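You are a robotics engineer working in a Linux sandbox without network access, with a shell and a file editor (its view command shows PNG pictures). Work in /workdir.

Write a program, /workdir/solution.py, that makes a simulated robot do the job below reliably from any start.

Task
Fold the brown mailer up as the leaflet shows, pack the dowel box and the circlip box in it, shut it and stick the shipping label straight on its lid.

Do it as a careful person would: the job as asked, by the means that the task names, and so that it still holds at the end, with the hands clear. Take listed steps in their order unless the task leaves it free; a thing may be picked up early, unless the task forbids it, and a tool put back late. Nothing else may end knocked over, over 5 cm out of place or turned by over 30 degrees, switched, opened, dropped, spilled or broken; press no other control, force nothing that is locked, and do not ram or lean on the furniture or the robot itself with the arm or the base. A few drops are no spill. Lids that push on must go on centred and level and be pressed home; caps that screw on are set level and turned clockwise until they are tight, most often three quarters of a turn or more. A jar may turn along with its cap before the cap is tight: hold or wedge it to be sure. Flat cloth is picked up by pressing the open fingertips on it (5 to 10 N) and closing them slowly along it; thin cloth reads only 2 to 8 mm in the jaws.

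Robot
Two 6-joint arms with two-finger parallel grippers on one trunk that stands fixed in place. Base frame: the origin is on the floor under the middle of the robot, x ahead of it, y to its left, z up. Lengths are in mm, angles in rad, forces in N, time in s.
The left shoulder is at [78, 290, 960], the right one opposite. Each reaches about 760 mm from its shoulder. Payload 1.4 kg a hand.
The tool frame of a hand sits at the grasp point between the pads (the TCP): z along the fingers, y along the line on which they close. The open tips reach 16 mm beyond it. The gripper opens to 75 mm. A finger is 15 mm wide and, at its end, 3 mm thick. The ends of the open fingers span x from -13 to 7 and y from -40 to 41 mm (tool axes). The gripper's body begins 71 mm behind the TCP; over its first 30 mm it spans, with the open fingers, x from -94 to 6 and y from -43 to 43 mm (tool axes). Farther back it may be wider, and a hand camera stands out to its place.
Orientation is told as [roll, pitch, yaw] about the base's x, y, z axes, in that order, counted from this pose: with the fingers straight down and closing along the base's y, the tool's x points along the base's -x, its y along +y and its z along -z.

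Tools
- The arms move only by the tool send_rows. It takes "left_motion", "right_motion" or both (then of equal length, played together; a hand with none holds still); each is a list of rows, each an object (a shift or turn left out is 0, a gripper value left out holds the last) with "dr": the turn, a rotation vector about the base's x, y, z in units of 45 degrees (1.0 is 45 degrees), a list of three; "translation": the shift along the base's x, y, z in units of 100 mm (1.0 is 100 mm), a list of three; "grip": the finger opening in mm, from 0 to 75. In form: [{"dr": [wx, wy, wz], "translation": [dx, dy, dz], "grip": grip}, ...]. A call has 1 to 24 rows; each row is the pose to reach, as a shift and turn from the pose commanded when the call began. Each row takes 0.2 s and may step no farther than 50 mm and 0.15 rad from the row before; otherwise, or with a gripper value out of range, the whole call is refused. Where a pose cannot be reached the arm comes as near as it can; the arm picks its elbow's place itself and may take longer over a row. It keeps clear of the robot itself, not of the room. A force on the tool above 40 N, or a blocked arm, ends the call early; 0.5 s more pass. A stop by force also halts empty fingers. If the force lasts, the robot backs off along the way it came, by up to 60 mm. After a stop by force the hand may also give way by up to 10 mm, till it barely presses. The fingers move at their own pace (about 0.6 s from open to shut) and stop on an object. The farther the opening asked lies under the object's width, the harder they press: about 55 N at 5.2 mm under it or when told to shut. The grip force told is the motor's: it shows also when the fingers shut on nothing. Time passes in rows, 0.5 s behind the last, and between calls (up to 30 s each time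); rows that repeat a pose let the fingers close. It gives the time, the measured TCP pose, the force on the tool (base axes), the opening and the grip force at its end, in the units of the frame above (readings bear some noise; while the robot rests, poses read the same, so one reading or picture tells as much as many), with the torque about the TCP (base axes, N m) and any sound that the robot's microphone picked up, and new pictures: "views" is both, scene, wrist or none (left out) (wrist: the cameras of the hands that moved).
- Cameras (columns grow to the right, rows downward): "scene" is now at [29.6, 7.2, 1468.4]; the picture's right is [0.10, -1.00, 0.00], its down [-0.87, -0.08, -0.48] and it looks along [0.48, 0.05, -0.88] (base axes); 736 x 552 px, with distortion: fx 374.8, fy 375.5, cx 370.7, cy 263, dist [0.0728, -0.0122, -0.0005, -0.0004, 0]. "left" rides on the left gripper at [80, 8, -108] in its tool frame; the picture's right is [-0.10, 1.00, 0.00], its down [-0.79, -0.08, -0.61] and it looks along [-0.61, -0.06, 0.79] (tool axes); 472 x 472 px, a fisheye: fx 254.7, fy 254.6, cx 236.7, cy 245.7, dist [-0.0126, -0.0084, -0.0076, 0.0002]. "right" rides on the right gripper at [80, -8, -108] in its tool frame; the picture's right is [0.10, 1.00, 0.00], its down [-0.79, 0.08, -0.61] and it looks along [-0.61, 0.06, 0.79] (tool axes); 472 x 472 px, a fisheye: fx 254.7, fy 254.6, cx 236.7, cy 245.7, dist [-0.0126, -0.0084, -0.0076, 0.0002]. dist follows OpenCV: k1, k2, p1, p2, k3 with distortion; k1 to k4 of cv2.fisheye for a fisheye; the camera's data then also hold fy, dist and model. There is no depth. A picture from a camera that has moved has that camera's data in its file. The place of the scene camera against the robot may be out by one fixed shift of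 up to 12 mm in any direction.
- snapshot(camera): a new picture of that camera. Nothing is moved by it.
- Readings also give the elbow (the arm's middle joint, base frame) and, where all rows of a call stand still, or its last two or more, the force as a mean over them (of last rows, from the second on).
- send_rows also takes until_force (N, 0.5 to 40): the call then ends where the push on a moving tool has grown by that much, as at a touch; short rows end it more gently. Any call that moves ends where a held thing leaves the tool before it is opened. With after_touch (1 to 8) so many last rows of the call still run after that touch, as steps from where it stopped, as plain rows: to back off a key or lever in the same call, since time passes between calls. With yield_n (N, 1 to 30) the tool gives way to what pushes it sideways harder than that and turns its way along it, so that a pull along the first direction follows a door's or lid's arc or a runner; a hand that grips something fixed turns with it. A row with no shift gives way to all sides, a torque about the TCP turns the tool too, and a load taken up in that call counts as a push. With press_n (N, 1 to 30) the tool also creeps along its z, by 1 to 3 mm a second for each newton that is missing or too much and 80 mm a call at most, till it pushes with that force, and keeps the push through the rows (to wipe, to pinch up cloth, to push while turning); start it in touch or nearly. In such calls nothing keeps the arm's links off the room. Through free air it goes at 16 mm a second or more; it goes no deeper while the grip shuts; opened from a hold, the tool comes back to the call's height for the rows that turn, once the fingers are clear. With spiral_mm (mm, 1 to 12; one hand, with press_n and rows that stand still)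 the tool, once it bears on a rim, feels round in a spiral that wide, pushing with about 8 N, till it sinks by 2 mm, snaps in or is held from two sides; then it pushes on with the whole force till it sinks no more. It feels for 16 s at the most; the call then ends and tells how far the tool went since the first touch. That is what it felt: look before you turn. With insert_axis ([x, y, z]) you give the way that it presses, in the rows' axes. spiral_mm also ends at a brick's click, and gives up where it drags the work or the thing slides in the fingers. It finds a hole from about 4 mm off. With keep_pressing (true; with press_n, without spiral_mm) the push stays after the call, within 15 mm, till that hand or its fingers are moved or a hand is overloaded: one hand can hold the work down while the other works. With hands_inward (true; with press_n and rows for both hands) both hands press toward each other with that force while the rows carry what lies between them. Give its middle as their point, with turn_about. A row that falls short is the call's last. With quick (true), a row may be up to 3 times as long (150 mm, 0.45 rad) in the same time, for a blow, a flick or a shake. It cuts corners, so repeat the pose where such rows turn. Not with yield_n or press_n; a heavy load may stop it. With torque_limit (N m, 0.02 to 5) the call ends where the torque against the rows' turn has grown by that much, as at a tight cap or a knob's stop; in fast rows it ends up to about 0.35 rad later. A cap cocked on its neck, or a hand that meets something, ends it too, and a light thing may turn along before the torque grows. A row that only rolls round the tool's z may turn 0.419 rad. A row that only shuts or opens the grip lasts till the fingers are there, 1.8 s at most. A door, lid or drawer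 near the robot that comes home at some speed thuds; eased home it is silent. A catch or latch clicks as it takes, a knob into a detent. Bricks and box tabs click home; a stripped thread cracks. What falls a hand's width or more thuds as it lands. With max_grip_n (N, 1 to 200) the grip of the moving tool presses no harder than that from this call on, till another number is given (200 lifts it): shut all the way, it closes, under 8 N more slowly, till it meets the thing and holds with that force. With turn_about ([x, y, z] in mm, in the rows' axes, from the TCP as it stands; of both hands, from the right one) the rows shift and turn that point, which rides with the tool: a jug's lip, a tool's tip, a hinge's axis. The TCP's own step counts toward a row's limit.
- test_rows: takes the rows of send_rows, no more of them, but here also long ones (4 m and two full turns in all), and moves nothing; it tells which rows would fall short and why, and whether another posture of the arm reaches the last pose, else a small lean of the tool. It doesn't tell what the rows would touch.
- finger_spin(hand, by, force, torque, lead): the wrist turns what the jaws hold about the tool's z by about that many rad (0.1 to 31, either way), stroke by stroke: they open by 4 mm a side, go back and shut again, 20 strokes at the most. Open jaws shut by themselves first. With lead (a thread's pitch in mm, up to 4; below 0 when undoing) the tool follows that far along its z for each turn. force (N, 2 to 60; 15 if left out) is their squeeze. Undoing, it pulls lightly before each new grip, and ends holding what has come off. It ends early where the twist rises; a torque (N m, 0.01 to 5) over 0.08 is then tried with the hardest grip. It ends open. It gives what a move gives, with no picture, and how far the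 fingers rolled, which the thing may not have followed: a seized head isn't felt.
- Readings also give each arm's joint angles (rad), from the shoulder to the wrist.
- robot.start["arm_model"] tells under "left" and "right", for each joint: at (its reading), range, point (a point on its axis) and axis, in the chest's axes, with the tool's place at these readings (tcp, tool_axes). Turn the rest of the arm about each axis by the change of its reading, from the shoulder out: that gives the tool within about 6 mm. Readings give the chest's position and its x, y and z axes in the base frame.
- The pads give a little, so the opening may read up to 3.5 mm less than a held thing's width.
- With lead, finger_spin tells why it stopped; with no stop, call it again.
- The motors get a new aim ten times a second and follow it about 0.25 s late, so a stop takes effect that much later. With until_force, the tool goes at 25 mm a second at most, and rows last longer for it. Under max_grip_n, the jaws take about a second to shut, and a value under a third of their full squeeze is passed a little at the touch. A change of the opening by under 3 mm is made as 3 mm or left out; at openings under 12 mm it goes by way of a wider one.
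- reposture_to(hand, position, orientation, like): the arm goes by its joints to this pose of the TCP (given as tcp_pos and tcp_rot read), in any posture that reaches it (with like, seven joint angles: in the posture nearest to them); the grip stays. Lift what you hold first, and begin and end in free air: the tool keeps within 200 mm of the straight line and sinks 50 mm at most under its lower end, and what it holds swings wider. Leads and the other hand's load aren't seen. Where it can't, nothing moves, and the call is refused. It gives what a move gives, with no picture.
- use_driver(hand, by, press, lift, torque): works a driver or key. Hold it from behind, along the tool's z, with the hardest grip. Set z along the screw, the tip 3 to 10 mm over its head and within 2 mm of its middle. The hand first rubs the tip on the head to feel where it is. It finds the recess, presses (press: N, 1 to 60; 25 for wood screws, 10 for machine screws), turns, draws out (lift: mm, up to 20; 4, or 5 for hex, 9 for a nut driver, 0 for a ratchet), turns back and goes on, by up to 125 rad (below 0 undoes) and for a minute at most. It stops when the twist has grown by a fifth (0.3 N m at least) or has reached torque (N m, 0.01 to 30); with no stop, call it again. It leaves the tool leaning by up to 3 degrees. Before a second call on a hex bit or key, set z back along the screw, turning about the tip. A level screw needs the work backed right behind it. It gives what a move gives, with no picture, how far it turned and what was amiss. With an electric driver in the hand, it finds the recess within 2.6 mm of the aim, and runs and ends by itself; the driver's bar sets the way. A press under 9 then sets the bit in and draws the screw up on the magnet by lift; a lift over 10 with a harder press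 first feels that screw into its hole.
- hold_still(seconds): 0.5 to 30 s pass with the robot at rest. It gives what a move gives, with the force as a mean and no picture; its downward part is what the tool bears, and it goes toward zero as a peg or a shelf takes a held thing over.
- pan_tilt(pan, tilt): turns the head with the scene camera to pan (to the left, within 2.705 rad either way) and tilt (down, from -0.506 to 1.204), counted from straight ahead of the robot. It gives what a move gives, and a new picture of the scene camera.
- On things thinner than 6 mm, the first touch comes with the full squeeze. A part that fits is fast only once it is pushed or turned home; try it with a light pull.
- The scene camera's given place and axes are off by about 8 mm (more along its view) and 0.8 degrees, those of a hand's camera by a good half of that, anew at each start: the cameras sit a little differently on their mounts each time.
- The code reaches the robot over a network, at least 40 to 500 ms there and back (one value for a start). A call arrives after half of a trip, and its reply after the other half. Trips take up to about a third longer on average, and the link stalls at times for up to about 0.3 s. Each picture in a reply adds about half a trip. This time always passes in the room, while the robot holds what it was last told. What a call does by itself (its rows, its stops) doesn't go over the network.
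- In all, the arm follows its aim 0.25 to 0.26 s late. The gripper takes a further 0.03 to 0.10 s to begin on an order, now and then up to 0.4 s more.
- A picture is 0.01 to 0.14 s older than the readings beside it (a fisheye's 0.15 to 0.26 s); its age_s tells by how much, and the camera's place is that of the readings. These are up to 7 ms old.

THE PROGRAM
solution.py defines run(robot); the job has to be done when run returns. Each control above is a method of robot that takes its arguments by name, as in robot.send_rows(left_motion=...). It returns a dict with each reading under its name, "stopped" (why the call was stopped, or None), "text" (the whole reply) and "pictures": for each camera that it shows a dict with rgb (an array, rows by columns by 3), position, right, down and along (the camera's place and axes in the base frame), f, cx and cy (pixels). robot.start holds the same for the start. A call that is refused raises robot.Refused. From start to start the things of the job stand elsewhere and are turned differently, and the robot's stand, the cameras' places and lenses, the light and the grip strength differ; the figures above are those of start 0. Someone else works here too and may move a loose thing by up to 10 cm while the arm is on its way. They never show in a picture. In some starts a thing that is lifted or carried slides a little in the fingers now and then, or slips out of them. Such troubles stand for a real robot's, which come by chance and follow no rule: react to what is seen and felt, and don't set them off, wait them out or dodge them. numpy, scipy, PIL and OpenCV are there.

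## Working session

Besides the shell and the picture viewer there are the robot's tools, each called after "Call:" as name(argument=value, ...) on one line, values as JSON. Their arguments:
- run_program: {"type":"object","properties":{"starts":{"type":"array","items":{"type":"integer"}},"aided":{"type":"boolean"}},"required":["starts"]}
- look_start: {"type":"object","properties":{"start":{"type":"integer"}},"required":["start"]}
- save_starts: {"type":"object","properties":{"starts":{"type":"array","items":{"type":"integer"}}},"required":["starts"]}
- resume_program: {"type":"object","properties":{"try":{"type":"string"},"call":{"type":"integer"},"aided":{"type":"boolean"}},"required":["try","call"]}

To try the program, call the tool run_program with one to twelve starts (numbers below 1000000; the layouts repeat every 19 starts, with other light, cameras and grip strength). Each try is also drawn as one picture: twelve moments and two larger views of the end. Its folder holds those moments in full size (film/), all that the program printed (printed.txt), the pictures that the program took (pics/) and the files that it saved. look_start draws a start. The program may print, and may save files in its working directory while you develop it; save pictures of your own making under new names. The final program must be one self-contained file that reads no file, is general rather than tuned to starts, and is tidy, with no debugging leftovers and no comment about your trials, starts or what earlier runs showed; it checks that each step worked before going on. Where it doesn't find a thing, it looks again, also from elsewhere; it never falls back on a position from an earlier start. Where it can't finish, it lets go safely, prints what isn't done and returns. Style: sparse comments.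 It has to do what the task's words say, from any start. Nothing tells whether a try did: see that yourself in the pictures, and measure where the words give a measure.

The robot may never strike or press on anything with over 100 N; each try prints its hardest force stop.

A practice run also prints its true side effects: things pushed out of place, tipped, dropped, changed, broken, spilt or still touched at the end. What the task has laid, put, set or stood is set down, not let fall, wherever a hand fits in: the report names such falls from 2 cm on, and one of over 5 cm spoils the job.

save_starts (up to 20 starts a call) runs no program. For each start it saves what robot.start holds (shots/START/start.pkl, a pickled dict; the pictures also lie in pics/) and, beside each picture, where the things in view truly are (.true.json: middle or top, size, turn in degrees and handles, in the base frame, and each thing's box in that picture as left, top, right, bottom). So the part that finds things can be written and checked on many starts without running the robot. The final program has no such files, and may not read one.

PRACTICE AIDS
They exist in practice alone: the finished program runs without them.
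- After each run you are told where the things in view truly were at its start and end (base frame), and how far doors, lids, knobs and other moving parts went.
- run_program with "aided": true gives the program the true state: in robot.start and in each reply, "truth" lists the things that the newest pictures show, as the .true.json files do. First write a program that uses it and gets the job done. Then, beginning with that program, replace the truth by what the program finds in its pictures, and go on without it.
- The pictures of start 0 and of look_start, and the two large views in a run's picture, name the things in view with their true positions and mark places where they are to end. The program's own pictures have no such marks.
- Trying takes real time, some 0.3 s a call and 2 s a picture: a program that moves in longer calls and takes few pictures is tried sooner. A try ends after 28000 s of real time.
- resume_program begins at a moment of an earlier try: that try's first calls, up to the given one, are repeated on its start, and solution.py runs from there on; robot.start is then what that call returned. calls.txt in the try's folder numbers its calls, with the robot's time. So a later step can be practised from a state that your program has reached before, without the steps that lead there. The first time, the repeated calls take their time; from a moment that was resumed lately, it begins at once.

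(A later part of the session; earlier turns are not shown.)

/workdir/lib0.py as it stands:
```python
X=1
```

View /workdir/v/a.png

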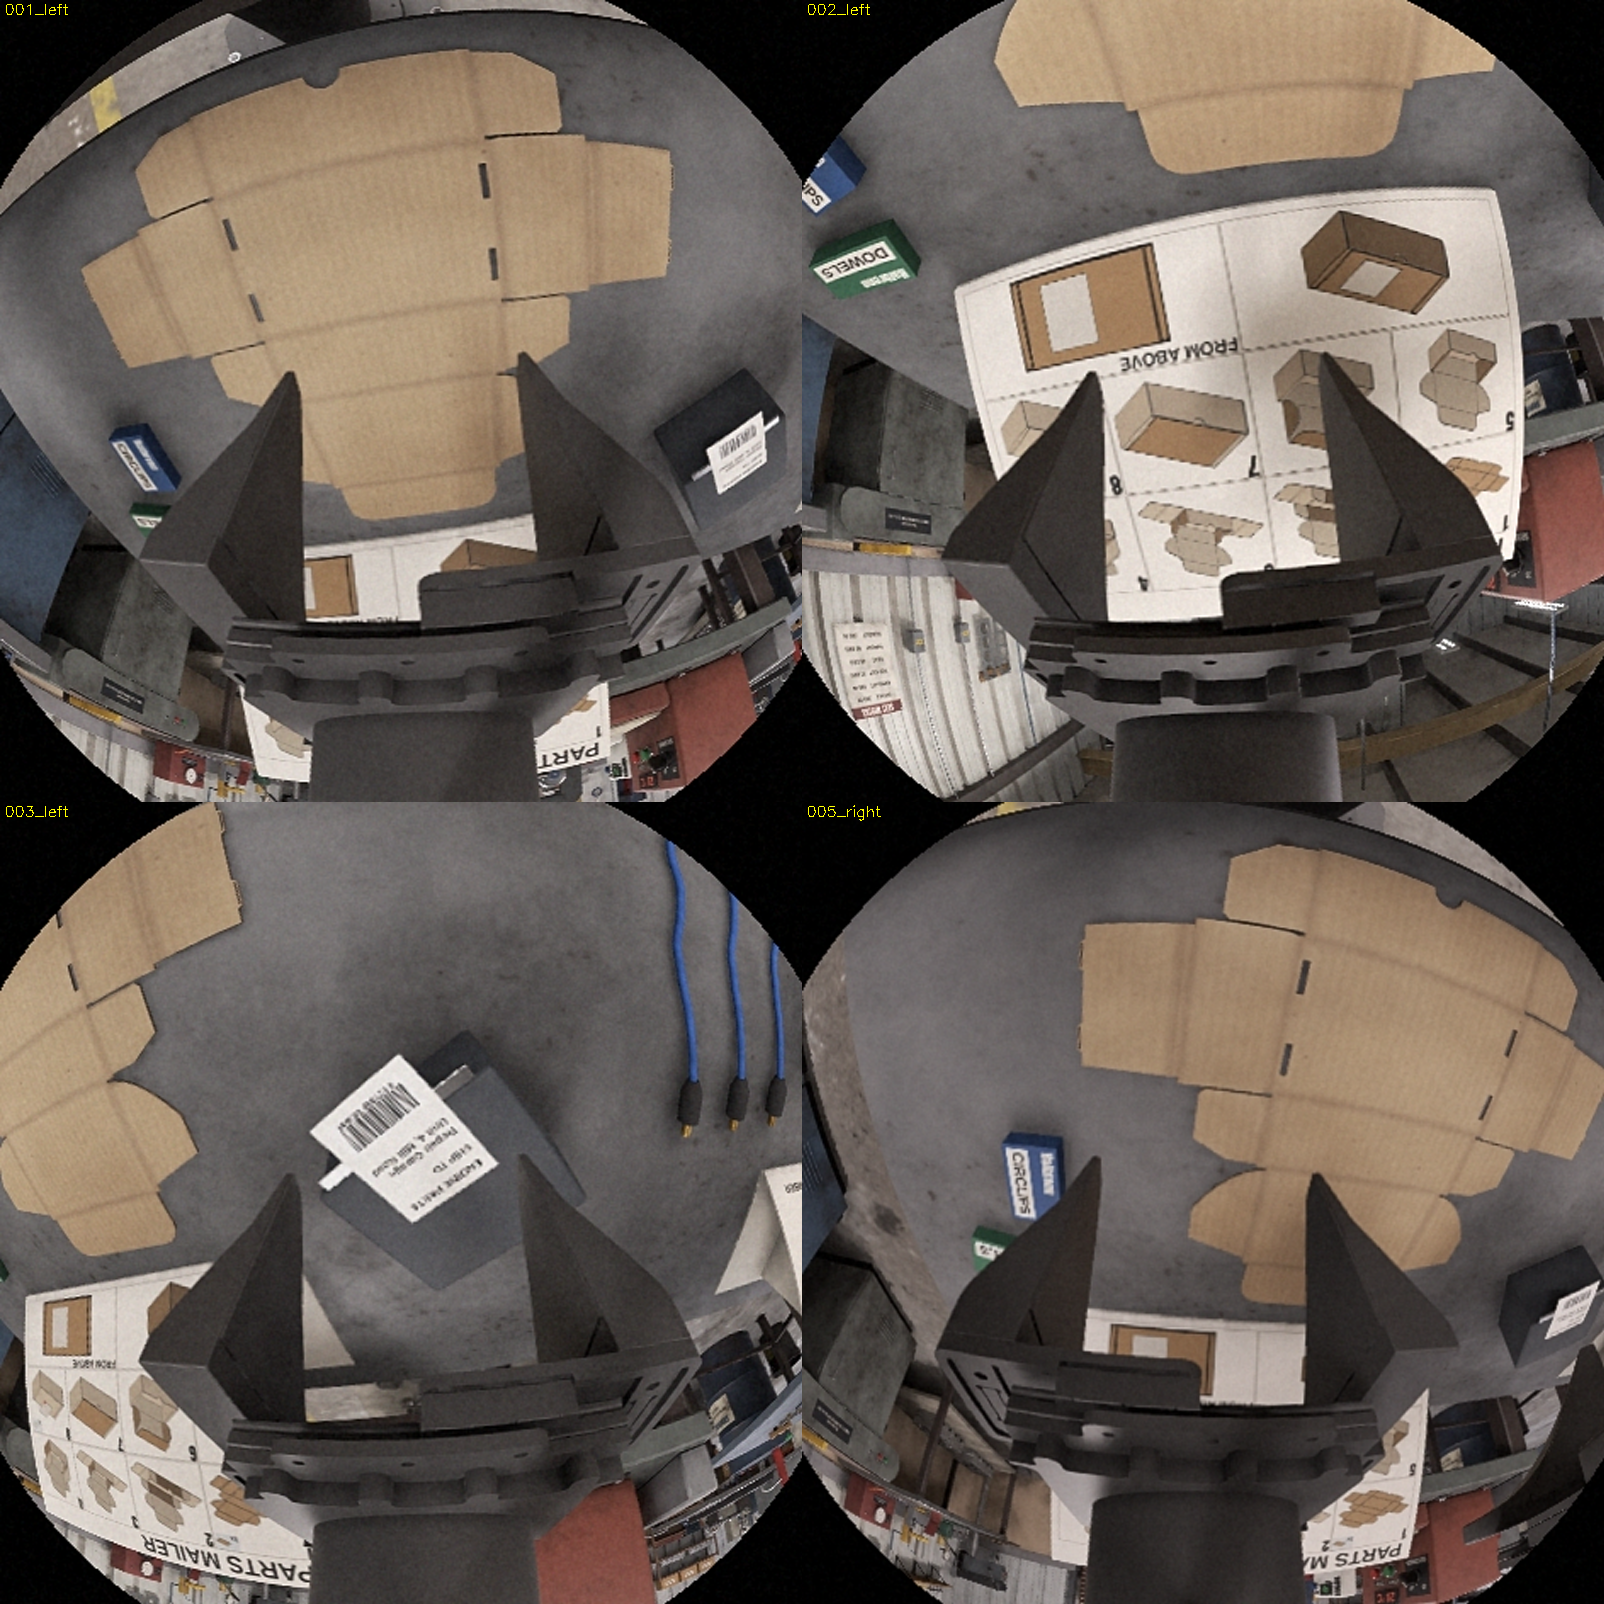

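View /workdir/v/b.png

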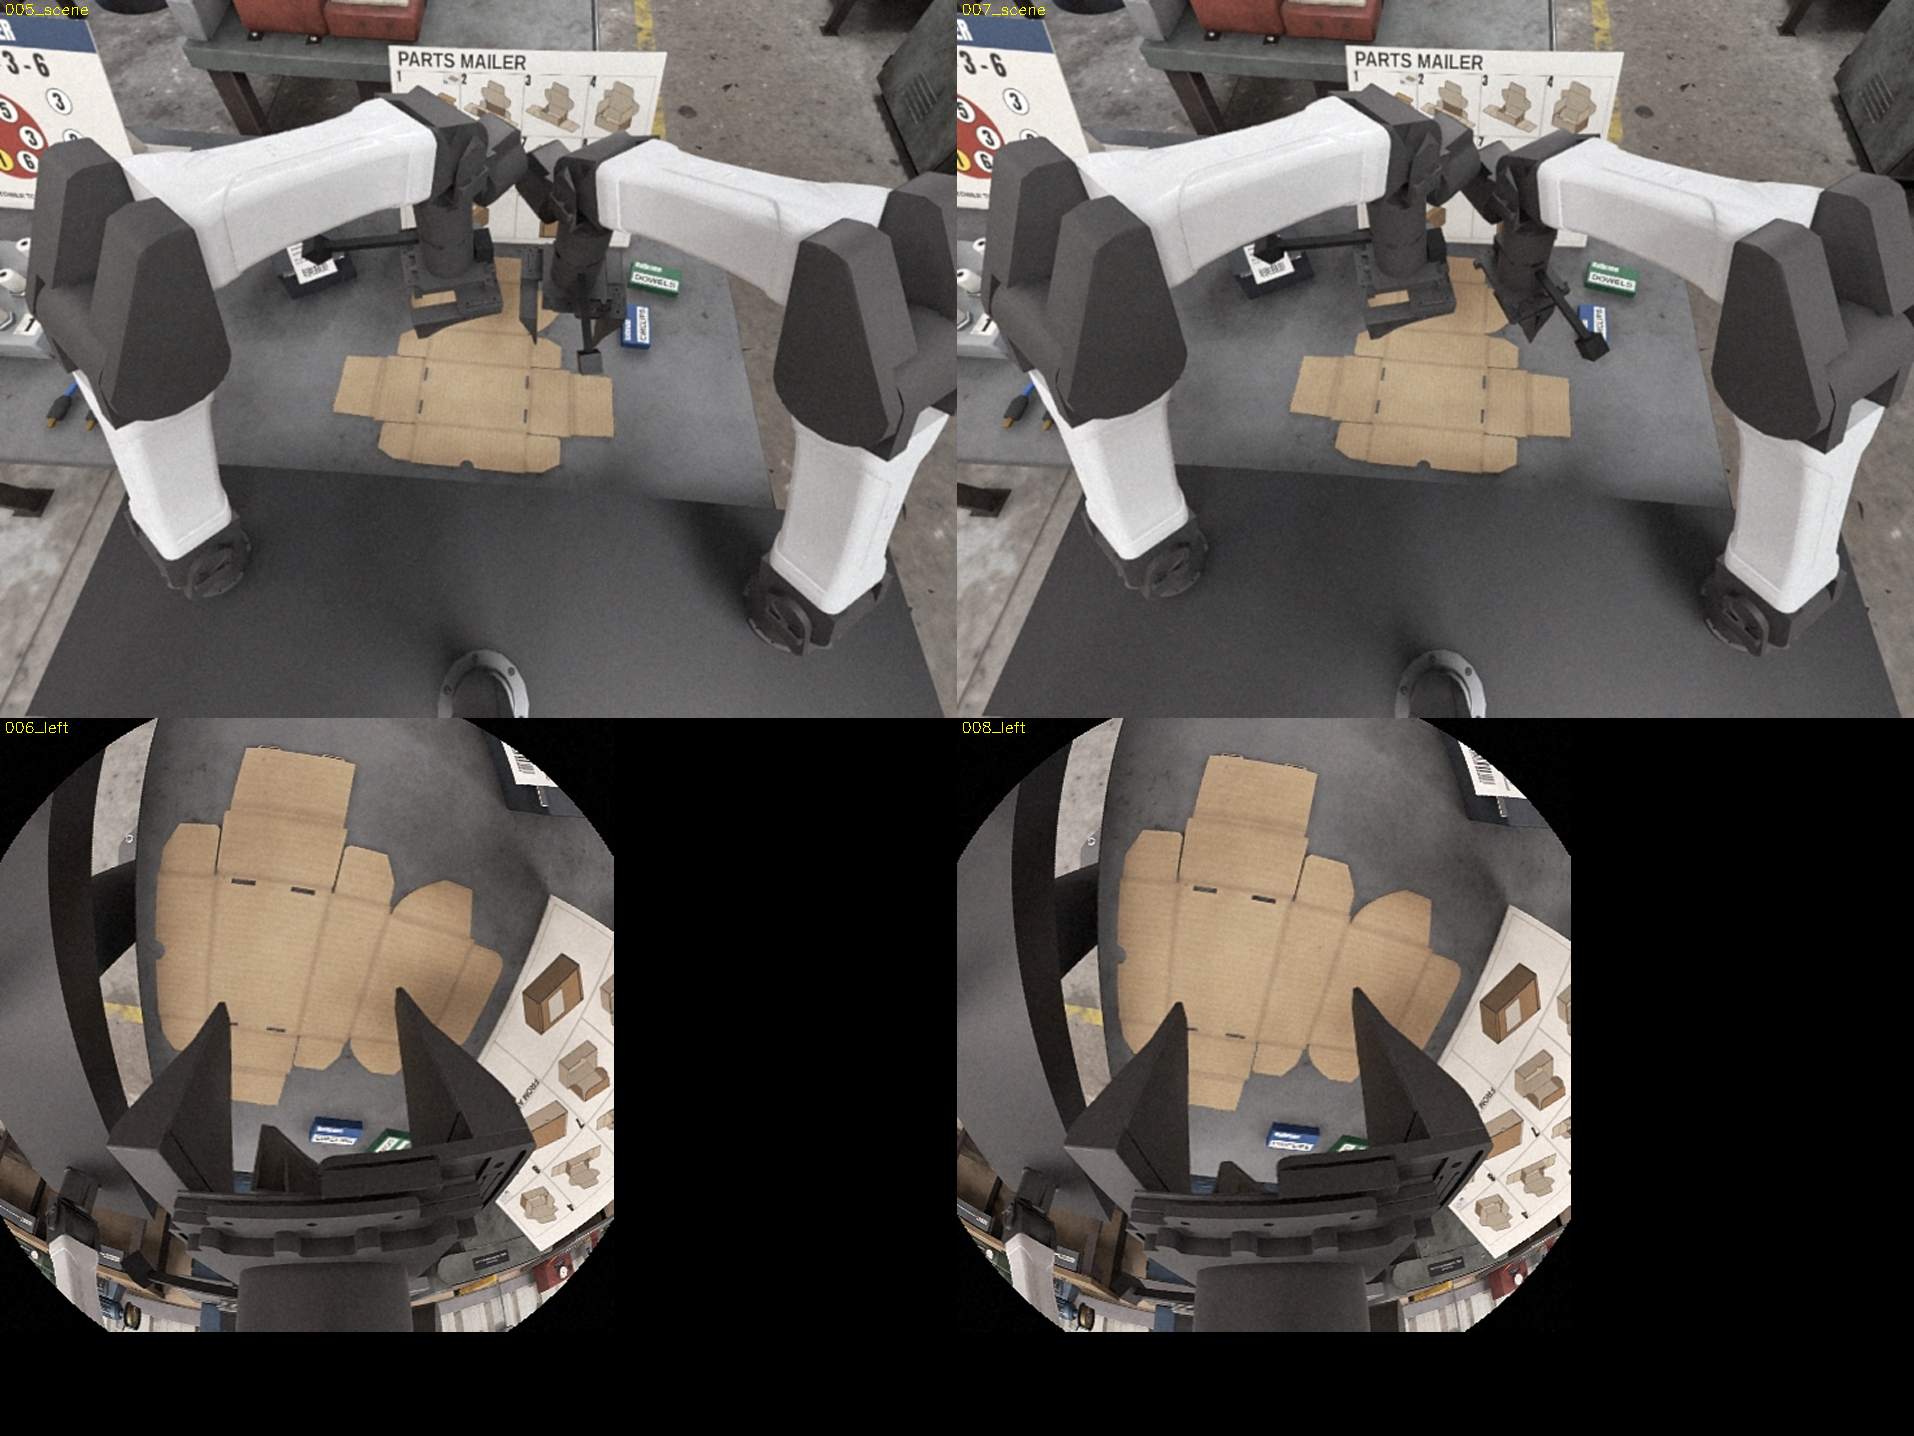

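```bash
cd /workdir; cut -c1-600 runs/002_start0/printed.txt | tail -48 | head -47; cat > /tmp/a.py <<'E'
import json,glob
seen={}
for s in range(19):
    for c in ['scene','left','right']:
        for t in json.load(open(f'shots/{s}/pics/000_{c}.true.json'))['things']:
            seen.setdefault(t['name'],(s,t))
for n,v in seen.items(): print(n,v[0], v[1].get('shut_open'))
E
python3 /tmp/a.py
```

```text
head pan, tilt: [0.096, 1.07]
>> right [350. -80. 900.] 4.396934270858765
time_s: 12.8
left_tcp_pos: [350.2, 119.4, 946.0]
left_tcp_rot: [-0.005, 0.007, -1.192]
left_force: [0.2, -0.2, 0.4]
left_moment: [-0.05, 0.03, 0.01]
left_finger_gap: 74.9
left_grip_force: 0.1
left_joint angles: [0.625, 0.422, 0.0, 1.445, 1.281, 1.569, -0.567]
left_elbow: [164.0, 224.9, 1201.0]
right_tcp_pos: [348.2, -81.4, 900.6]
right_tcp_rot: [0.005, 0.003, 0.0]
right_force: [-0.1, -1.0, 0.1]
right_moment: [0.02, 0.0, 0.03]
right_finger_gap: 74.9
right_grip_force: 0.0
right_joint angles: [0.579, 0.517, 0.0, 1.491, 1.136, 1.566, 0.581]
right_elbow: [186.3, -218.0, 1190.1]
right joints allow a turn about the tool's z of: [1.396, -0.349]
chest position: [0.1, 0.1, 960.0]
chest axes: [[1.0, 0.0, 0.0], [0.0, 1.0, 0.0], [0.0, 0.0, 1.0]]
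head pan, tilt: [0.096, 1.07]
>> right [350. -80. 900.] 3.513803243637085
time_s: 15.4
left_tcp_pos: [348.1, 123.9, 947.1]
left_tcp_rot: [-0.014, 0.021, -1.187]
left_force: [0.5, -0.1, 0.8]
left_moment: [0.01, 0.05, -0.01]
left_finger_gap: 74.9
left_grip_force: 0.2
left_joint angles: [0.618, 0.422, 0.0, 1.445, 1.299, 1.569, -0.567]
left_elbow: [165.1, 225.9, 1200.8]
right_tcp_pos: [352.8, -90.0, 900.5]
right_tcp_rot: [-0.002, 0.014, 0.475]
right_force: [0.3, -1.4, 0.6]
right_moment: [0.0, 0.0, 0.01]
right_finger_gap: 0.0
right_grip_force: 43.3
right_joint angles: [0.606, 0.553, 0.0, 1.435, 1.168, 1.571, 0.131]
right_elbow: [190.0, -209.9, 1184.9]
right hand out of reach, approached as far as the arm can: row 5 (row 5: the arm would meet the other arm; short by 1.0 mm and 0.14 rad)
right joints allow a turn about the tool's z of: [1.92, 0.0]
the right forearm leant on something, up to 5 N
chest position: [0.1, 0.1, 960.0]
chest axes: [[1.0, 0.0, 0.0], [0.0, 1.0, 0.0], [0.0, 0.0, 1.0]]
head pan, tilt: [0.096, 1.07]
brown mailer 0 None
dowel box 0 None
brown mailer inside 0 None
circlip box 0 None
shipping label 0 None
brown mailer left outer wall 0 [90.0, 0.0]
brown mailer left wall top 0 [90.0, 0.0]
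brown mailer left front ear 0 [90.0, 0.0]
brown mailer left inner wall 0 [90.0, 0.0]
brown mailer left back ear 0 [90.0, 0.0]
brown mailer front wall 0 [90.0, 0.0]
brown mailer back wall 0 [90.0, 0.0]
brown mailer left lid wing 0 [90.0, 0.0]
brown mailer lid 0 [90.0, 0.0]
brown mailer right front ear 0 [90.0, 0.0]
brown mailer right outer wall 0 [90.0, 0.0]
lead boot 1 None
ignition lead 1 None
brown mailer tuck flap 1 [90.0, 0.0]
brown mailer right lid wing 1 [90.0, 0.0]
brown mailer right wall top 2 [90.0, 0.0]
brown mailer right inner wall 2 [90.0, 0.0]
brown mailer right back ear 3 [90.0, 0.0]
label feeder 15 None
```

```bash
cd /workdir; rm lib0.py; mkdir -p dev; cat > dev/geo.py <<'E'
import numpy as np, cv2, json
from scipy.spatial.transform import Rotation as Rot
def loadpic(path):
    d=json.load(open(path[:-4]+'.json'))
    d={k:(np.array(v,float) if isinstance(v,list) else v) for k,v in d.items()}
    d['rgb']=cv2.imread(path)[:,:,::-1].copy()
    return d
def T_(R=None,p=None):
    T=np.eye(4)
    if R is not None: T[:3,:3]=R
    if p is not None: T[:3,3]=p
    return T
def ortho(R):
    u,_,v=np.linalg.svd(R); return u@v
def camT(pic): return T_(ortho(np.array([pic['right'],pic['down'],pic['along']],float).T),pic['position'])
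def inv(T): return T_(T[:3,:3].T,-T[:3,:3].T@T[:3,3])
def tf(T,P): return np.asarray(P,float)@T[:3,:3].T+T[:3,3]
def rv(w): return Rot.from_rotvec(w).as_matrix()
def rz(a): return rv([0,0,a])
def projc(pic,Q):
    k=pic['dist']; x,y,z=Q[...,0],Q[...,1],Q[...,2]
    if pic['model']=='fisheye':
        r=np.hypot(x,y)+1e-9; t=np.arctan2(r,z); t2=t*t
        s=t*(1+t2*(k[0]+t2*(k[1]+t2*(k[2]+t2*k[3]))))/r
        s=np.where(t>1.35,1e3/r,s)
        a,b=x*s,y*s
    else:
        z=np.maximum(z,1e-3); a,b=x/z,y/z; r2=np.minimum(a*a+b*b,2.5)
        s=1+r2*(k[0]+r2*(k[1]+r2*k[4]))
        a,b=a*s+2*k[2]*a*b+k[3]*(r2+2*a*a), b*s+k[2]*(r2+2*b*b)+2*k[3]*a*b
    return np.stack([pic['f']*a+pic['cx'],pic['fy']*b+pic['cy']],-1)
def proj(pic,P,T=None):
    return projc(pic,tf(inv(camT(pic) if T is None else T),P))
def rect(pic,F,xr,yr,s,T=None):
    xs=np.arange(xr[0],xr[1],1/s); ys=np.arange(yr[1],yr[0],-1/s)
    X,Y=np.meshgrid(xs,ys); P=np.stack([X,Y,0*X],-1)
    uv=proj(pic,tf(F,P),T).astype(np.float32)
    return cv2.remap(pic['rgb'],uv[...,0],uv[...,1],cv2.INTER_CUBIC)
E
cat > /tmp/a.py <<'E'
import sys; sys.path.insert(0,'/workdir/dev')
from geo import *
F=T_(rz(np.radians(-91)),[323,43,743])
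out=[]
for n in ['005_scene','001_left','005_right','006_left']:
    p=loadpic(f'runs/002_start0/pics/{n}.png')
    im=rect(p,F,(-240,240),(-140,300),1.8)[:,:,::-1].copy()
    def px(x,y): return (int((x+240)*1.8),int((300-y)*1.8))
    cv2.rectangle(im,px(-88,54),px(88,-54),(0,0,255),1)
    for x in (-216,216): cv2.line(im,px(x,-50),px(x,50),(0,0,255),1)
    for y in (-114,115,221,275): cv2.line(im,px(-80,y),px(80,y),(0,0,255),1)
    out.append(im)
cv2.imwrite('v/a.png',np.vstack([np.hstack(out[:2]),np.hstack(out[2:])]))
E
python3 /tmp/a.py
```

```text
(no output)
```

View /workdir/v/a.png

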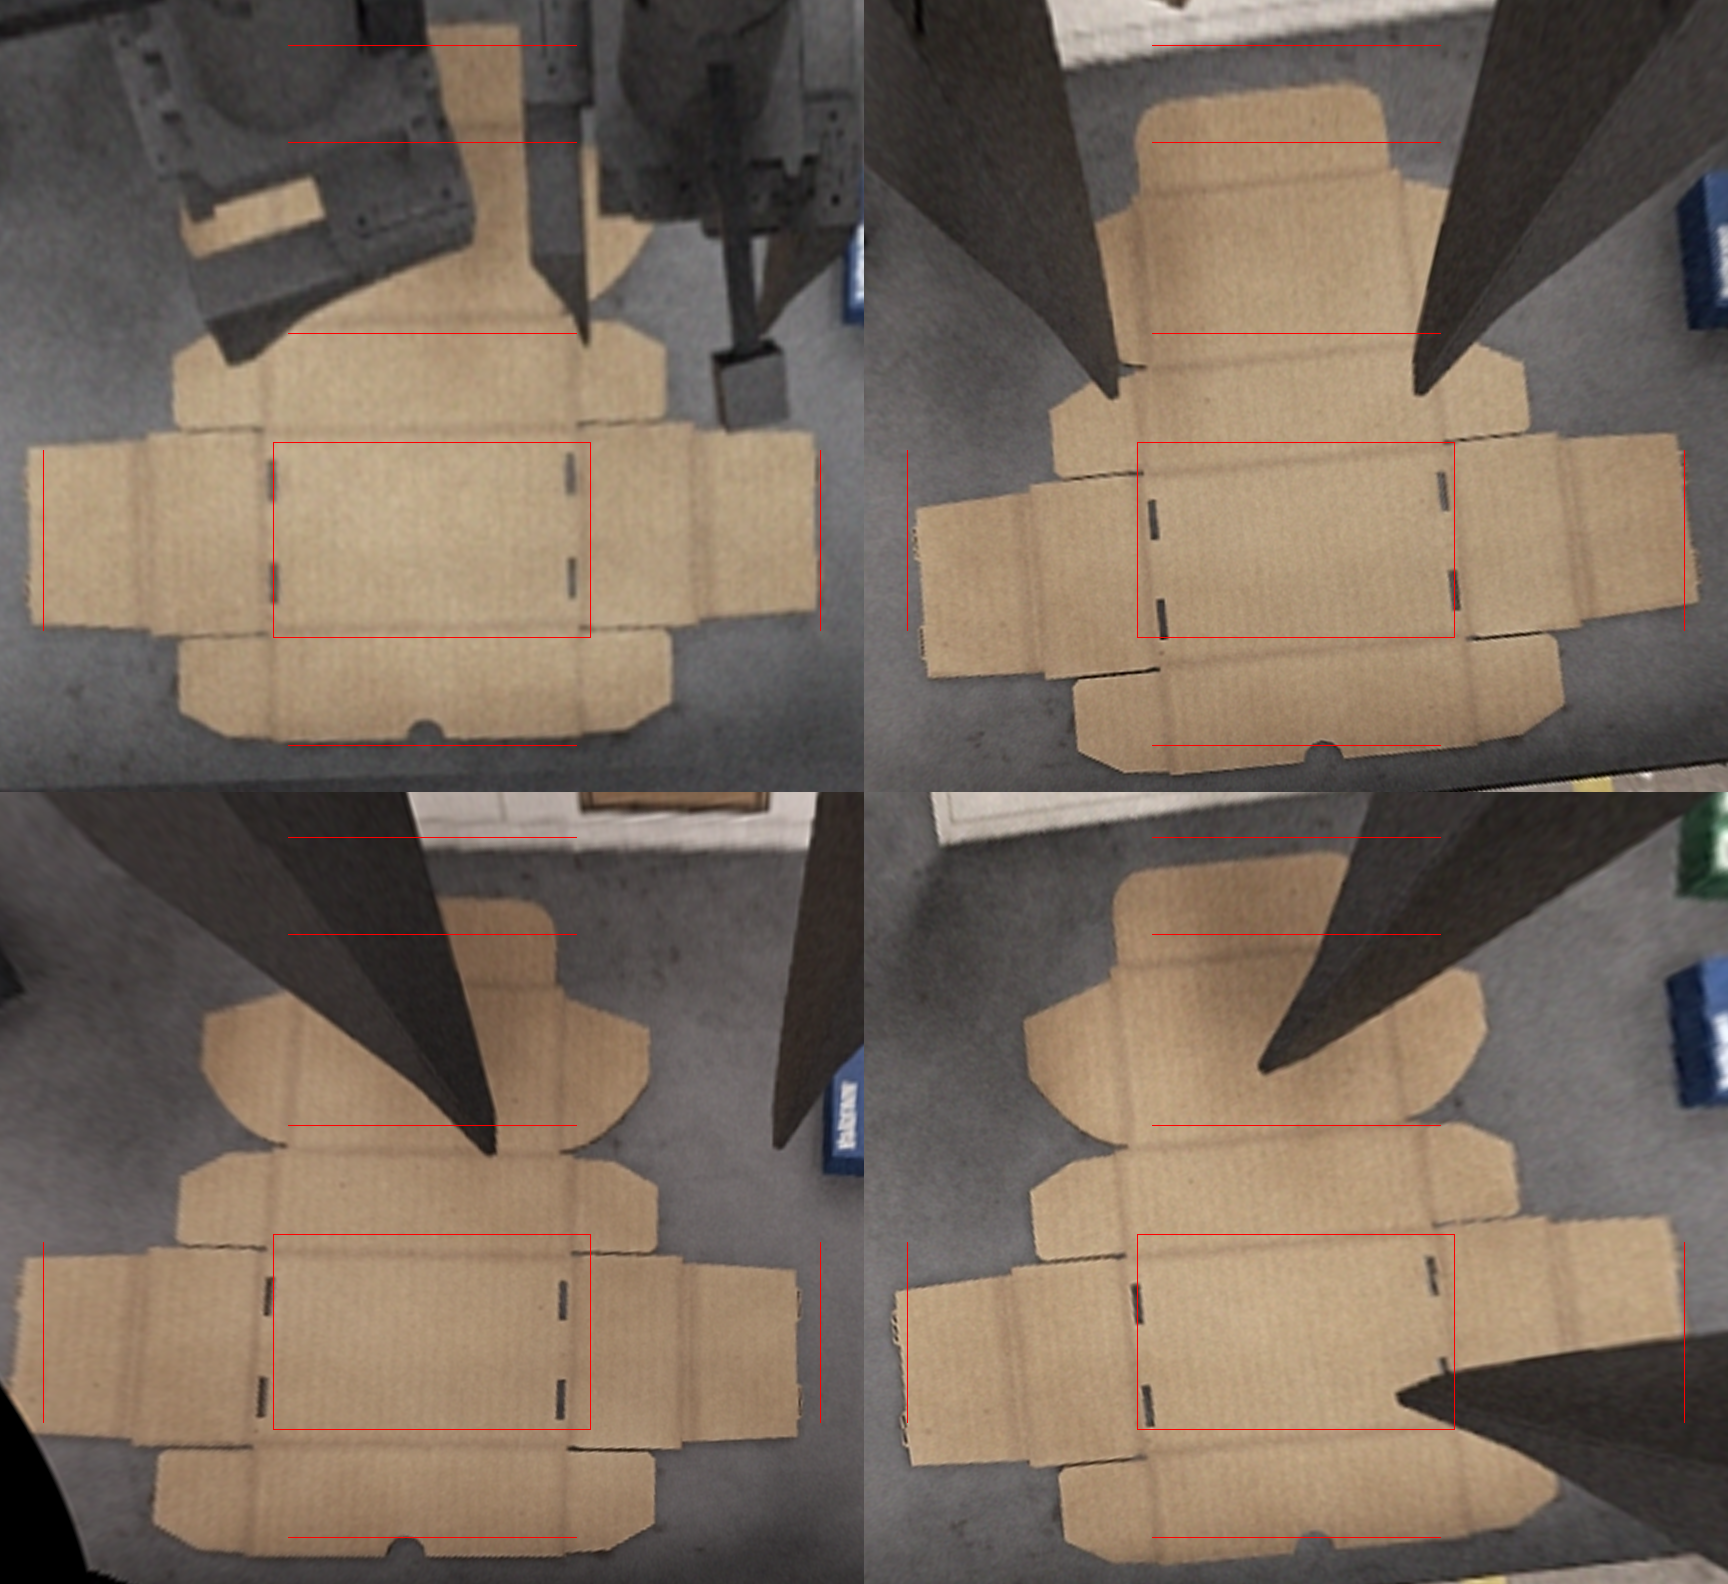

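```bash
cd /workdir; cat > /tmp/a.py <<'E'
import sys; sys.path.insert(0,'/workdir/dev')
from geo import *
from scipy.optimize import least_squares
from scipy.ndimage import map_coordinates
F=T_(rz(np.radians(-91)),[323,43,743])
names=['001_left','005_right','006_left','008_left','007_right']
pics=[loadpic(f'runs/002_start0/pics/{n}.png') for n in names]
half=np.array([(10,-114),(85,-114),(110,-113),(135,-98),(135,-57),(88,-56),(88,-55),(156,-55),(156,-52),(216,-47.5),(216,47.5),(156,52),(156,55),(88,55),(88,56),(135,57),(135,98),(110,113),(85,114),(80,118),(100,128),(123,160),(123,188),(80,203),(79,221),(74,222),(74,252),(68,266),(54,273),(0,273)],float)
def samples(half):
    P=[];N=[]
    for i in range(len(half)-1):
        a,b=half[i],half[i+1]; L=np.linalg.norm(b-a)
        if i in (4,5,13,14): continue
        if L<10: continue
        t=(b-a)/L
        for s in np.arange(3,L-2,4):
            p=a+t*s
            if i in(6,12) and p[0]<138: continue
            P+= [p,p*[-1,1]]; n=np.array([t[1],-t[0]]); N+=[n,n*[-1,1]]
    P=np.array(P);N=np.array(N)
    return np.c_[P,np.zeros(len(P))],np.c_[N,np.zeros(len(P))]
P,N=samples(half)
res=[]
Ts=[]
for pic in pics:
    im=pic['rgb'].astype(np.float32); card=cv2.GaussianBlur((im[...,0]-im[...,2]),(0,0),0.7)
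    T=inv(F)@camT(pic)
    for rng in [30,20,12,8,5,4]:
        s=np.linspace(-rng,rng,41)
        Q=P[:,None]+N[:,None]*s[None,:,None]
        uv=proj(pic,Q,T); v=map_coordinates(card,[uv[...,1],uv[...,0]],order=1)
        g=v[:,:-4]-v[:,4:]; k=g.argmax(1); ok=(v[:,:20].max(1)>40)&(v[:,20:].min(1)<15)&(k>0)&(k<36)
        off=s[k+2]; uv0=proj(pic,P+N*off[:,None],T); n=proj(pic,P+N*(off[:,None]+1),T)-uv0
        t=proj(pic,P+N*off[:,None]+np.cross(N,[0,0,1]),T)-uv0; n=np.c_[t[:,1],-t[:,0]]; n/=np.linalg.norm(n,axis=1)[:,None]
        f=lambda x:(((proj(pic,P,T@T_(rv(x[:3]),x[3:]))-uv0)*n).sum(1))[ok]
        r=least_squares(f,np.zeros(6),loss='cauchy',f_scale=rng/6,x_scale=[.01]*3+[2]*3)
        T=T@T_(rv(r.x[:3]),r.x[3:])
    D=(F@T)@inv(camT(pic))
    print(ok.sum(),np.median(abs(r.fun)),np.degrees(Rot.from_matrix(D[:3,:3]).as_rotvec()).round(2),((F@T)[:3,3]-pic['position']).round(1))
    Ts.append(T)
    res.append(rect(pic,np.eye(4),(-230,230),(-125,285),4,T).astype(np.float32))
res=np.array(res)
res=np.concatenate([res,res[:,:,::-1]])
bright=res.sum(-1)
valid=(bright>240)[...,None]
avg=(res*valid).sum(0)/np.maximum(valid.sum(0),1)
im=np.clip((avg-60)*1.7,0,255).astype(np.uint8)[:,920:,::-1].copy()
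for x in range(0,230,20): cv2.line(im,(x*4,0),(x*4,8),(0,0,255),1); cv2.putText(im,str(x),(x*4,20),0,.4,(0,0,255))
for y in range(-120,285,20): cv2.line(im,(0,(285-y)*4),(8,(285-y)*4),(0,0,255),1); cv2.putText(im,str(y),(10,(285-y)*4),0,.4,(0,0,255))
for p in half: cv2.circle(im,(int(p[0]*4),int((285-p[1])*4)),2,(255,0,0),-1)
cv2.imwrite('v/a.png',im)
g=avg.sum(-1)
from scipy.signal import find_peaks
from scipy.ndimage import gaussian_filter1d as gf
pr=gf(g[:,920+80:920+200].mean(1),3); print('Y',285-find_peaks(-pr,prominence=8)[0]/4)
for y0,y1 in((-12,12),(-100,-70),(70,100),(140,190),(20,35)):
    pr=gf(g[(285-y1)*4:(285-y0)*4,920:].mean(0),2); print('X',y0,find_peaks(-pr,prominence=5)[0]/4)
E
python3 /tmp/a.py
```

```text
252 0.4654548171715467 [ 0.49 -2.4  -5.53] [-0.1  8.2 -0.1]
244 0.4110028211313487 [-1.4  -3.98  0.37] [-9.3 -5.2  1.8]
249 0.41611544370656234 [ 0.1  -1.47 -5.45] [11.3 -6.  -0.8]
248 0.4658169666950093 [ 0.19 -1.34 -5.38] [11.2 -5.6 -0.3]
221 0.3329105119410969 [-1.36 -4.17  0.13] [-8.8  4.3  2.1]
Y [252.75 218.75 114.5   54.5  -53.75]
X -12 [  3.75  11.25  19.    26.25  57.    65.    87.75 103.   111.   119.
 126.25 134.   149.25 155.5  168.   176.25 183.25 191.75 198.75 206.75
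 218.25]
X -100 [ 35.    57.75  73.25  84.75  99.75 107.   114.5  130.   139.25 189.75]
X 70 [  4.    11.5   18.5   26.75  34.25  42.    49.75  57.25  65.25  72.75
  85.   109.   116.5  124.25 137.5 ]
X 140 [ 42.25  78.   131.25]
X 20 [ 11.    18.75  26.5   50.    65.    72.75  82.5   88.5  103.75 111.5
 127.   134.   149.25 155.5  168.25 183.75 191.   199.   220.25]
```

View /workdir/v/a.png

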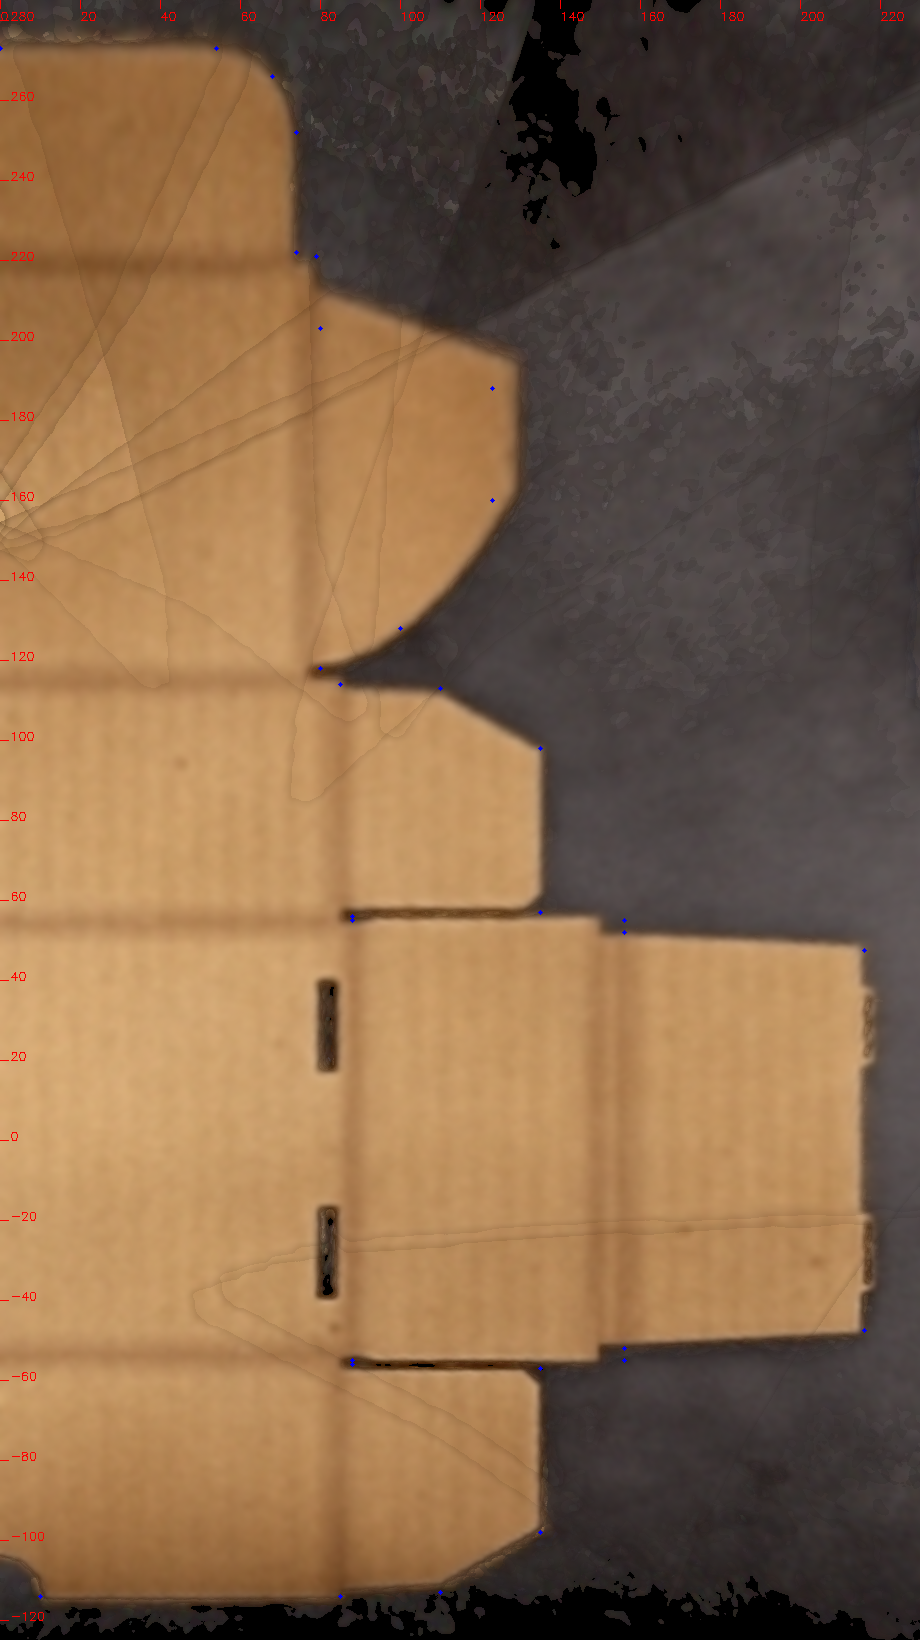

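```bash
cd /workdir; cat > /tmp/a.py <<'E'
import sys; sys.path.insert(0,'/workdir/dev')
from geo import *
import pickle
np.set_printoptions(precision=2,suppress=True)
for s in (0,1,5,7):
  d=pickle.load(open(f'shots/{s}/start.pkl','rb'))
  for h in('left','right'):
    m=d['arm_model'][h]
    def fk(q):
        T=np.eye(4); pts=[];ax=[]
        for i in (0,1,3,4,5,6):
            a=np.array(m['axis'][i]);a/=np.linalg.norm(a);p=np.array(m['point'][i])
            pts.append(tf(T,p));ax.append(T[:3,:3]@a)
            R=rv(a*(q[i]-m['at'][i])); T=T@T_(R,p-R@p)
        return T@T_(np.array(m['tool_axes']).T,m['tcp']),np.array(pts),np.array(ax)
    T,p,a=fk([0,0,0,np.pi/2,np.pi/2,np.pi/2,0])
    if s==0: print(h);print(T);print(np.c_[p,a])
    else: print(h,T[:3,3],p[2],p[3],p[4])
    c=d['pictures'][h]
    R0=np.diag([-1.,1,-1]); Tt=T_(Rot.from_euler('xyz',d[h+'_tcp_rot']).as_matrix()@R0,d[h+'_tcp_pos'])
    np.set_printoptions(precision=3,suppress=True)
    C=inv(Tt)@camT(c); print('cam',C[:3,3],C[:3,0],C[:3,2],c['f'],c['cx'],c['cy'],c['dist'])
E
python3 /tmp/a.py
```

```text
left
[[ -1.    -0.    -0.   280.99]
 [ -0.     1.    -0.   299.95]
 [  0.    -0.    -1.    83.67]
 [  0.     0.     0.     1.  ]]
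[[ 60.   300.   -40.9    0.     0.    -1.  ]
 [ 80.05 299.95  -0.    -0.     1.     0.  ]
 [ 80.03 299.97 264.04  -0.     1.    -0.  ]
 [324.96 299.98 324.03  -0.     1.    -0.  ]
 [364.46 300.05 250.01   1.     0.     0.  ]
 [325.01 299.98 214.73   0.     0.     1.  ]]
cam [  79.566    8.434 -108.586] [-0.099  0.995  0.001] [-0.609 -0.061  0.791] 254.7 236.7 245.7 [-0.013 -0.008 -0.008  0.   ]
right
[[  -1.       0.      -0.     280.95 ]
 [   0.       1.       0.    -300.009]
 [   0.       0.      -1.      83.662]
 [   0.       0.       0.       1.   ]]
[[  60.    -300.     -40.9      0.       0.       1.   ]
 [  80.052 -299.979    0.       0.       1.       0.   ]
 [  79.969 -299.932  263.95     0.       1.      -0.   ]
 [ 324.973 -299.965  324.005    0.       1.      -0.   ]
 [ 364.458 -300.062  249.986   -1.       0.       0.   ]
 [ 324.956 -300.027  214.701   -0.       0.      -1.   ]]
cam [  79.867   -7.135 -107.882] [0.096 0.995 0.001] [-0.609  0.058  0.791] 254.7 236.7 245.7 [-0.013 -0.008 -0.008  0.   ]
left [281.008 300.013  83.72 ] [ 80.021 299.943 263.991] [325.043 299.964 324.048] [364.515 300.041 249.985]
cam [  79.727    7.28  -108.9  ] [-0.096  0.995 -0.001] [-0.609 -0.058  0.791] 254.7 236.7 245.7 [-0.013 -0.008 -0.008  0.   ]
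right [ 280.969 -299.999   83.717] [  79.975 -299.993  263.983] [ 324.968 -300.007  324.024] [ 364.529 -300.009  249.999]
cam [  80.285   -8.362 -107.604] [ 0.099  0.995 -0.001] [-0.609  0.061  0.791] 254.7 236.7 245.7 [-0.013 -0.008 -0.008  0.   ]
left [281.001 299.991  83.73 ] [ 80.055 300.028 263.977] [324.991 300.006 323.995] [364.518 300.018 249.93 ]
cam [  80.002    7.234 -108.662] [-0.098  0.995 -0.001] [-0.608 -0.059  0.792] 254.7 236.7 245.7 [-0.013 -0.008 -0.008  0.   ]
right [ 280.958 -300.014   83.724] [  79.974 -299.946  263.977] [ 324.942 -299.981  324.054] [ 364.479 -300.044  249.985]
cam [  80.143   -8.215 -107.357] [ 0.098  0.995 -0.001] [-0.608  0.06   0.792] 254.7 236.7 245.7 [-0.013 -0.008 -0.008  0.   ]
left [281.005 299.891  83.695] [ 79.991 299.943 263.966] [325.    299.979 323.954] [364.486 300.009 249.974]
cam [  79.574    7.44  -108.399] [-0.097  0.995  0.001] [-0.61  -0.061  0.79 ] 254.7 236.7 245.7 [-0.013 -0.008 -0.008  0.   ]
right [ 281.055 -300.056   83.699] [  79.98  -299.996  264.007] [ 324.987 -299.962  324.039] [ 364.482 -299.978  250.078]
cam [  79.587   -8.268 -107.695] [ 0.099  0.995 -0.   ] [-0.609  0.061  0.791] 254.7 236.7 245.7 [-0.013 -0.008 -0.008  0.   ]
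```

```bash
cd /workdir; cat > dev/kin.py <<'E'
from geo import *
R0=np.diag([-1.,1,-1])
SIDE={'left':1,'right':-1}
LO=np.array([-2.5,-1.535,0.035,-1.535,-1.535,-2.059]); HI=np.array([2.5,2.059,3.054,1.535,1.535,2.059])
def rx(a): c,s=np.cos(a),np.sin(a); return np.array([[1,0,0],[0,c,-s],[0,s,c]])
def ry(a): c,s=np.cos(a),np.sin(a); return np.array([[c,0,s],[0,1,0],[-s,0,c]])
def rz(a): c,s=np.cos(a),np.sin(a); return np.array([[c,-s,0],[s,c,0],[0,0,1]])
def logR(R): return Rot.from_matrix(R).as_rotvec()
def joints(r,h):
    a=r[h+'_joint angles']; s=SIDE[h]
    return np.array([-s*a[0],a[1],a[3],a[4],s*(a[5]-np.pi/2),s*a[6]])
def chain(h,q):
    Y=rz(q[0]); b=np.array([60,300.*SIDE[h],960]); sh=b+Y[:,0]*20
    el=sh+Y@ry(q[1])@[0,0,264]
    wp=el+Y@ry(q[1]+q[2]-np.pi/2)@[245,0,60]
    A=Y@ry(q[1]+q[2]+q[3]-np.pi); w=wp-74*A[:,2]
    B=A@rx(q[4]); R=B@rz(q[5])@R0
    return np.array([b,sh,el,wp,w,w]),np.array([[0,0,1],Y[:,1],Y[:,1],Y[:,1],A[:,0],B[:,2]]),T_(R,w+R@[44,0,166.3])
def fk(h,q): return chain(h,q)[2]
def jac(h,q):
    p,a,T=chain(h,q); return np.vstack([np.cross(a,T[:3,3]-p).T,a.T])
def ik(h,T):
    R=T[:3,:3]; w=T[:3,3]-R@[44,0,166.3]-[60,300.*SIDE[h],960]
    q0=np.arctan2(w[1],w[0]); M=rz(-q0)@R@R0
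    q4=np.arcsin(np.clip(-M[1,2],-1,1)); pit=np.arctan2(M[0,2],M[2,2]); q5=np.arctan2(M[1,0],M[1,1])
    x=np.hypot(w[0],w[1])-20+74*np.sin(pit); z=w[2]+74*np.cos(pit)
    L=np.hypot(245,60); d=np.hypot(x,z); c=(d*d-264**2-L*L)/(2*264*L)
    if abs(c)>1: return None
    e=np.arccos(c); q1=np.arctan2(x,z)-np.arctan2(L*np.sin(e),264+L*c); q2=e+np.arctan2(60,245)
    return np.array([q0,q1,q2,pit+np.pi-q1-q2,q4,q5])
def margin(h,T):
    q=ik(h,T)
    if q is None: return -1.
    return min((q-LO).min(),(HI-q).min(),q[2]-0.35)
def readT(r,h): return T_(Rot.from_euler('xyz',r[h+'_tcp_rot']).as_matrix()@R0,r[h+'_tcp_pos'])
def pose(p,yaw=0,pitch=0,roll=0): return T_(rz(np.radians(yaw))@ry(np.radians(pitch))@rx(np.radians(roll))@R0,p)
E
cat > dev/drv0.py <<'E'
from kin import *
import pickle
class Drv:
    def __init__(s,robot):
        s.robot=robot; s.r=robot.start; s.cmd={h:readT(s.r,h) for h in SIDE}; s.log=[]; s.n=0
    def go(s,views='none',grip=None,step=40,hold=0,**k):
        paths={h:k.pop(h) for h in SIDE if h in k}
        paths={h:(v if isinstance(v,list) else [v]) for h,v in paths.items()}
        prev={h:s.cmd[h] for h in paths}; seq={h:[] for h in paths}
        for i in range(len(next(iter(paths.values())))):
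            n=1
            for h in paths:
                A,B=prev[h],paths[h][i]
                n=max(n,int(np.ceil(max(np.linalg.norm(B[:3,3]-A[:3,3])/step,np.linalg.norm(logR(B[:3,:3]@A[:3,:3].T))/0.14))))
            for h in paths:
                A,B=prev[h],paths[h][i]; w=logR(B[:3,:3]@A[:3,:3].T)
                seq[h]+=[T_(rv(w*j/n)@A[:3,:3],A[:3,3]+(B[:3,3]-A[:3,3])*j/n) for j in range(1,n+1)]; prev[h]=B
        for h in seq: seq[h]+=[seq[h][-1]]*hold
        N=len(next(iter(seq.values())))
        for a in range(0,N,24):
            arg={}
            for h in seq:
                C=s.cmd[h]
                rows=[dict(translation=((T[:3,3]-C[:3,3])/100).tolist(),dr=(logR(T[:3,:3]@C[:3,:3].T)/(np.pi/4)).tolist()) for T in seq[h][a:a+24]]
                if grip is not None: rows[0]['grip']=grip
                arg[h+'_motion']=rows; s.cmd[h]=seq[h][a:a+24][-1]
            s.r=s.robot.send_rows(views=views if a+24>=N else 'none',**arg,**k); s.n+=1
            odd=[l for l in s.r['text'].split('\n') if not any(l.startswith(x) for x in('time_s','left_','right_','chest','head','left joints','right joints'))]
            if odd: print(s.n,'!!',odd)
            s.log.append(dict(r=s.r,cmd=dict(s.cmd),n=s.n))
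            if s.r['stopped']: break
        return s.r
    def snap(s,c):
        r=s.robot.snapshot(camera=c); s.n+=1; s.log.append(dict(r={**s.r,**r},cmd=dict(s.cmd),n=s.n)); return r
    def save(s): pickle.dump(s.log,open('log.pkl','wb'))
E
cat > solution.py <<'E'
import sys; sys.path.insert(0,'/workdir/dev')
from drv0 import *
def run(robot):
    d=Drv(robot); rng=np.random.default_rng(0)
    park={'left':pose([250,450,1000]),'right':pose([250,-450,1000])}
    for h in SIDE:
        d.go(**park)
        n=0
        while n<26:
            T=pose([rng.uniform(280,480),rng.uniform(-120,180),rng.uniform(790,930)],rng.uniform(-130,130),rng.uniform(-45,20),rng.uniform(-30,30))
            C=tf(T,[80,0,-108]); a=T[:3,:3]@[-.45,0,.89]; hit=C+a*(740-C[2])/a[2]
            if margin(h,T)<.15 or np.hypot(hit[0]-360,hit[1]-43)>90 or C[0]<230 or tf(T,[-94,0,-71])[0]>540 or tf(T,[-94,0,-71])[2]<850 or chain(h,ik(h,T))[0][3][0]>520: continue
            A=d.cmd[h]; w=logR(T[:3,:3]@A[:3,:3].T)
            if min(margin(h,T_(rv(w*t)@A[:3,:3],A[:3,3]*(1-t)+t*T[:3,3])) for t in np.linspace(0,1,20))<.05: continue
            d.go(views='wrist',hold=1,**{h:T}); n+=1
        d.go(**{h:pose([330,100*SIDE[h],950])})
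    d.go(**park,views='scene')
    d.save()
E
```

```text
(no output)
```

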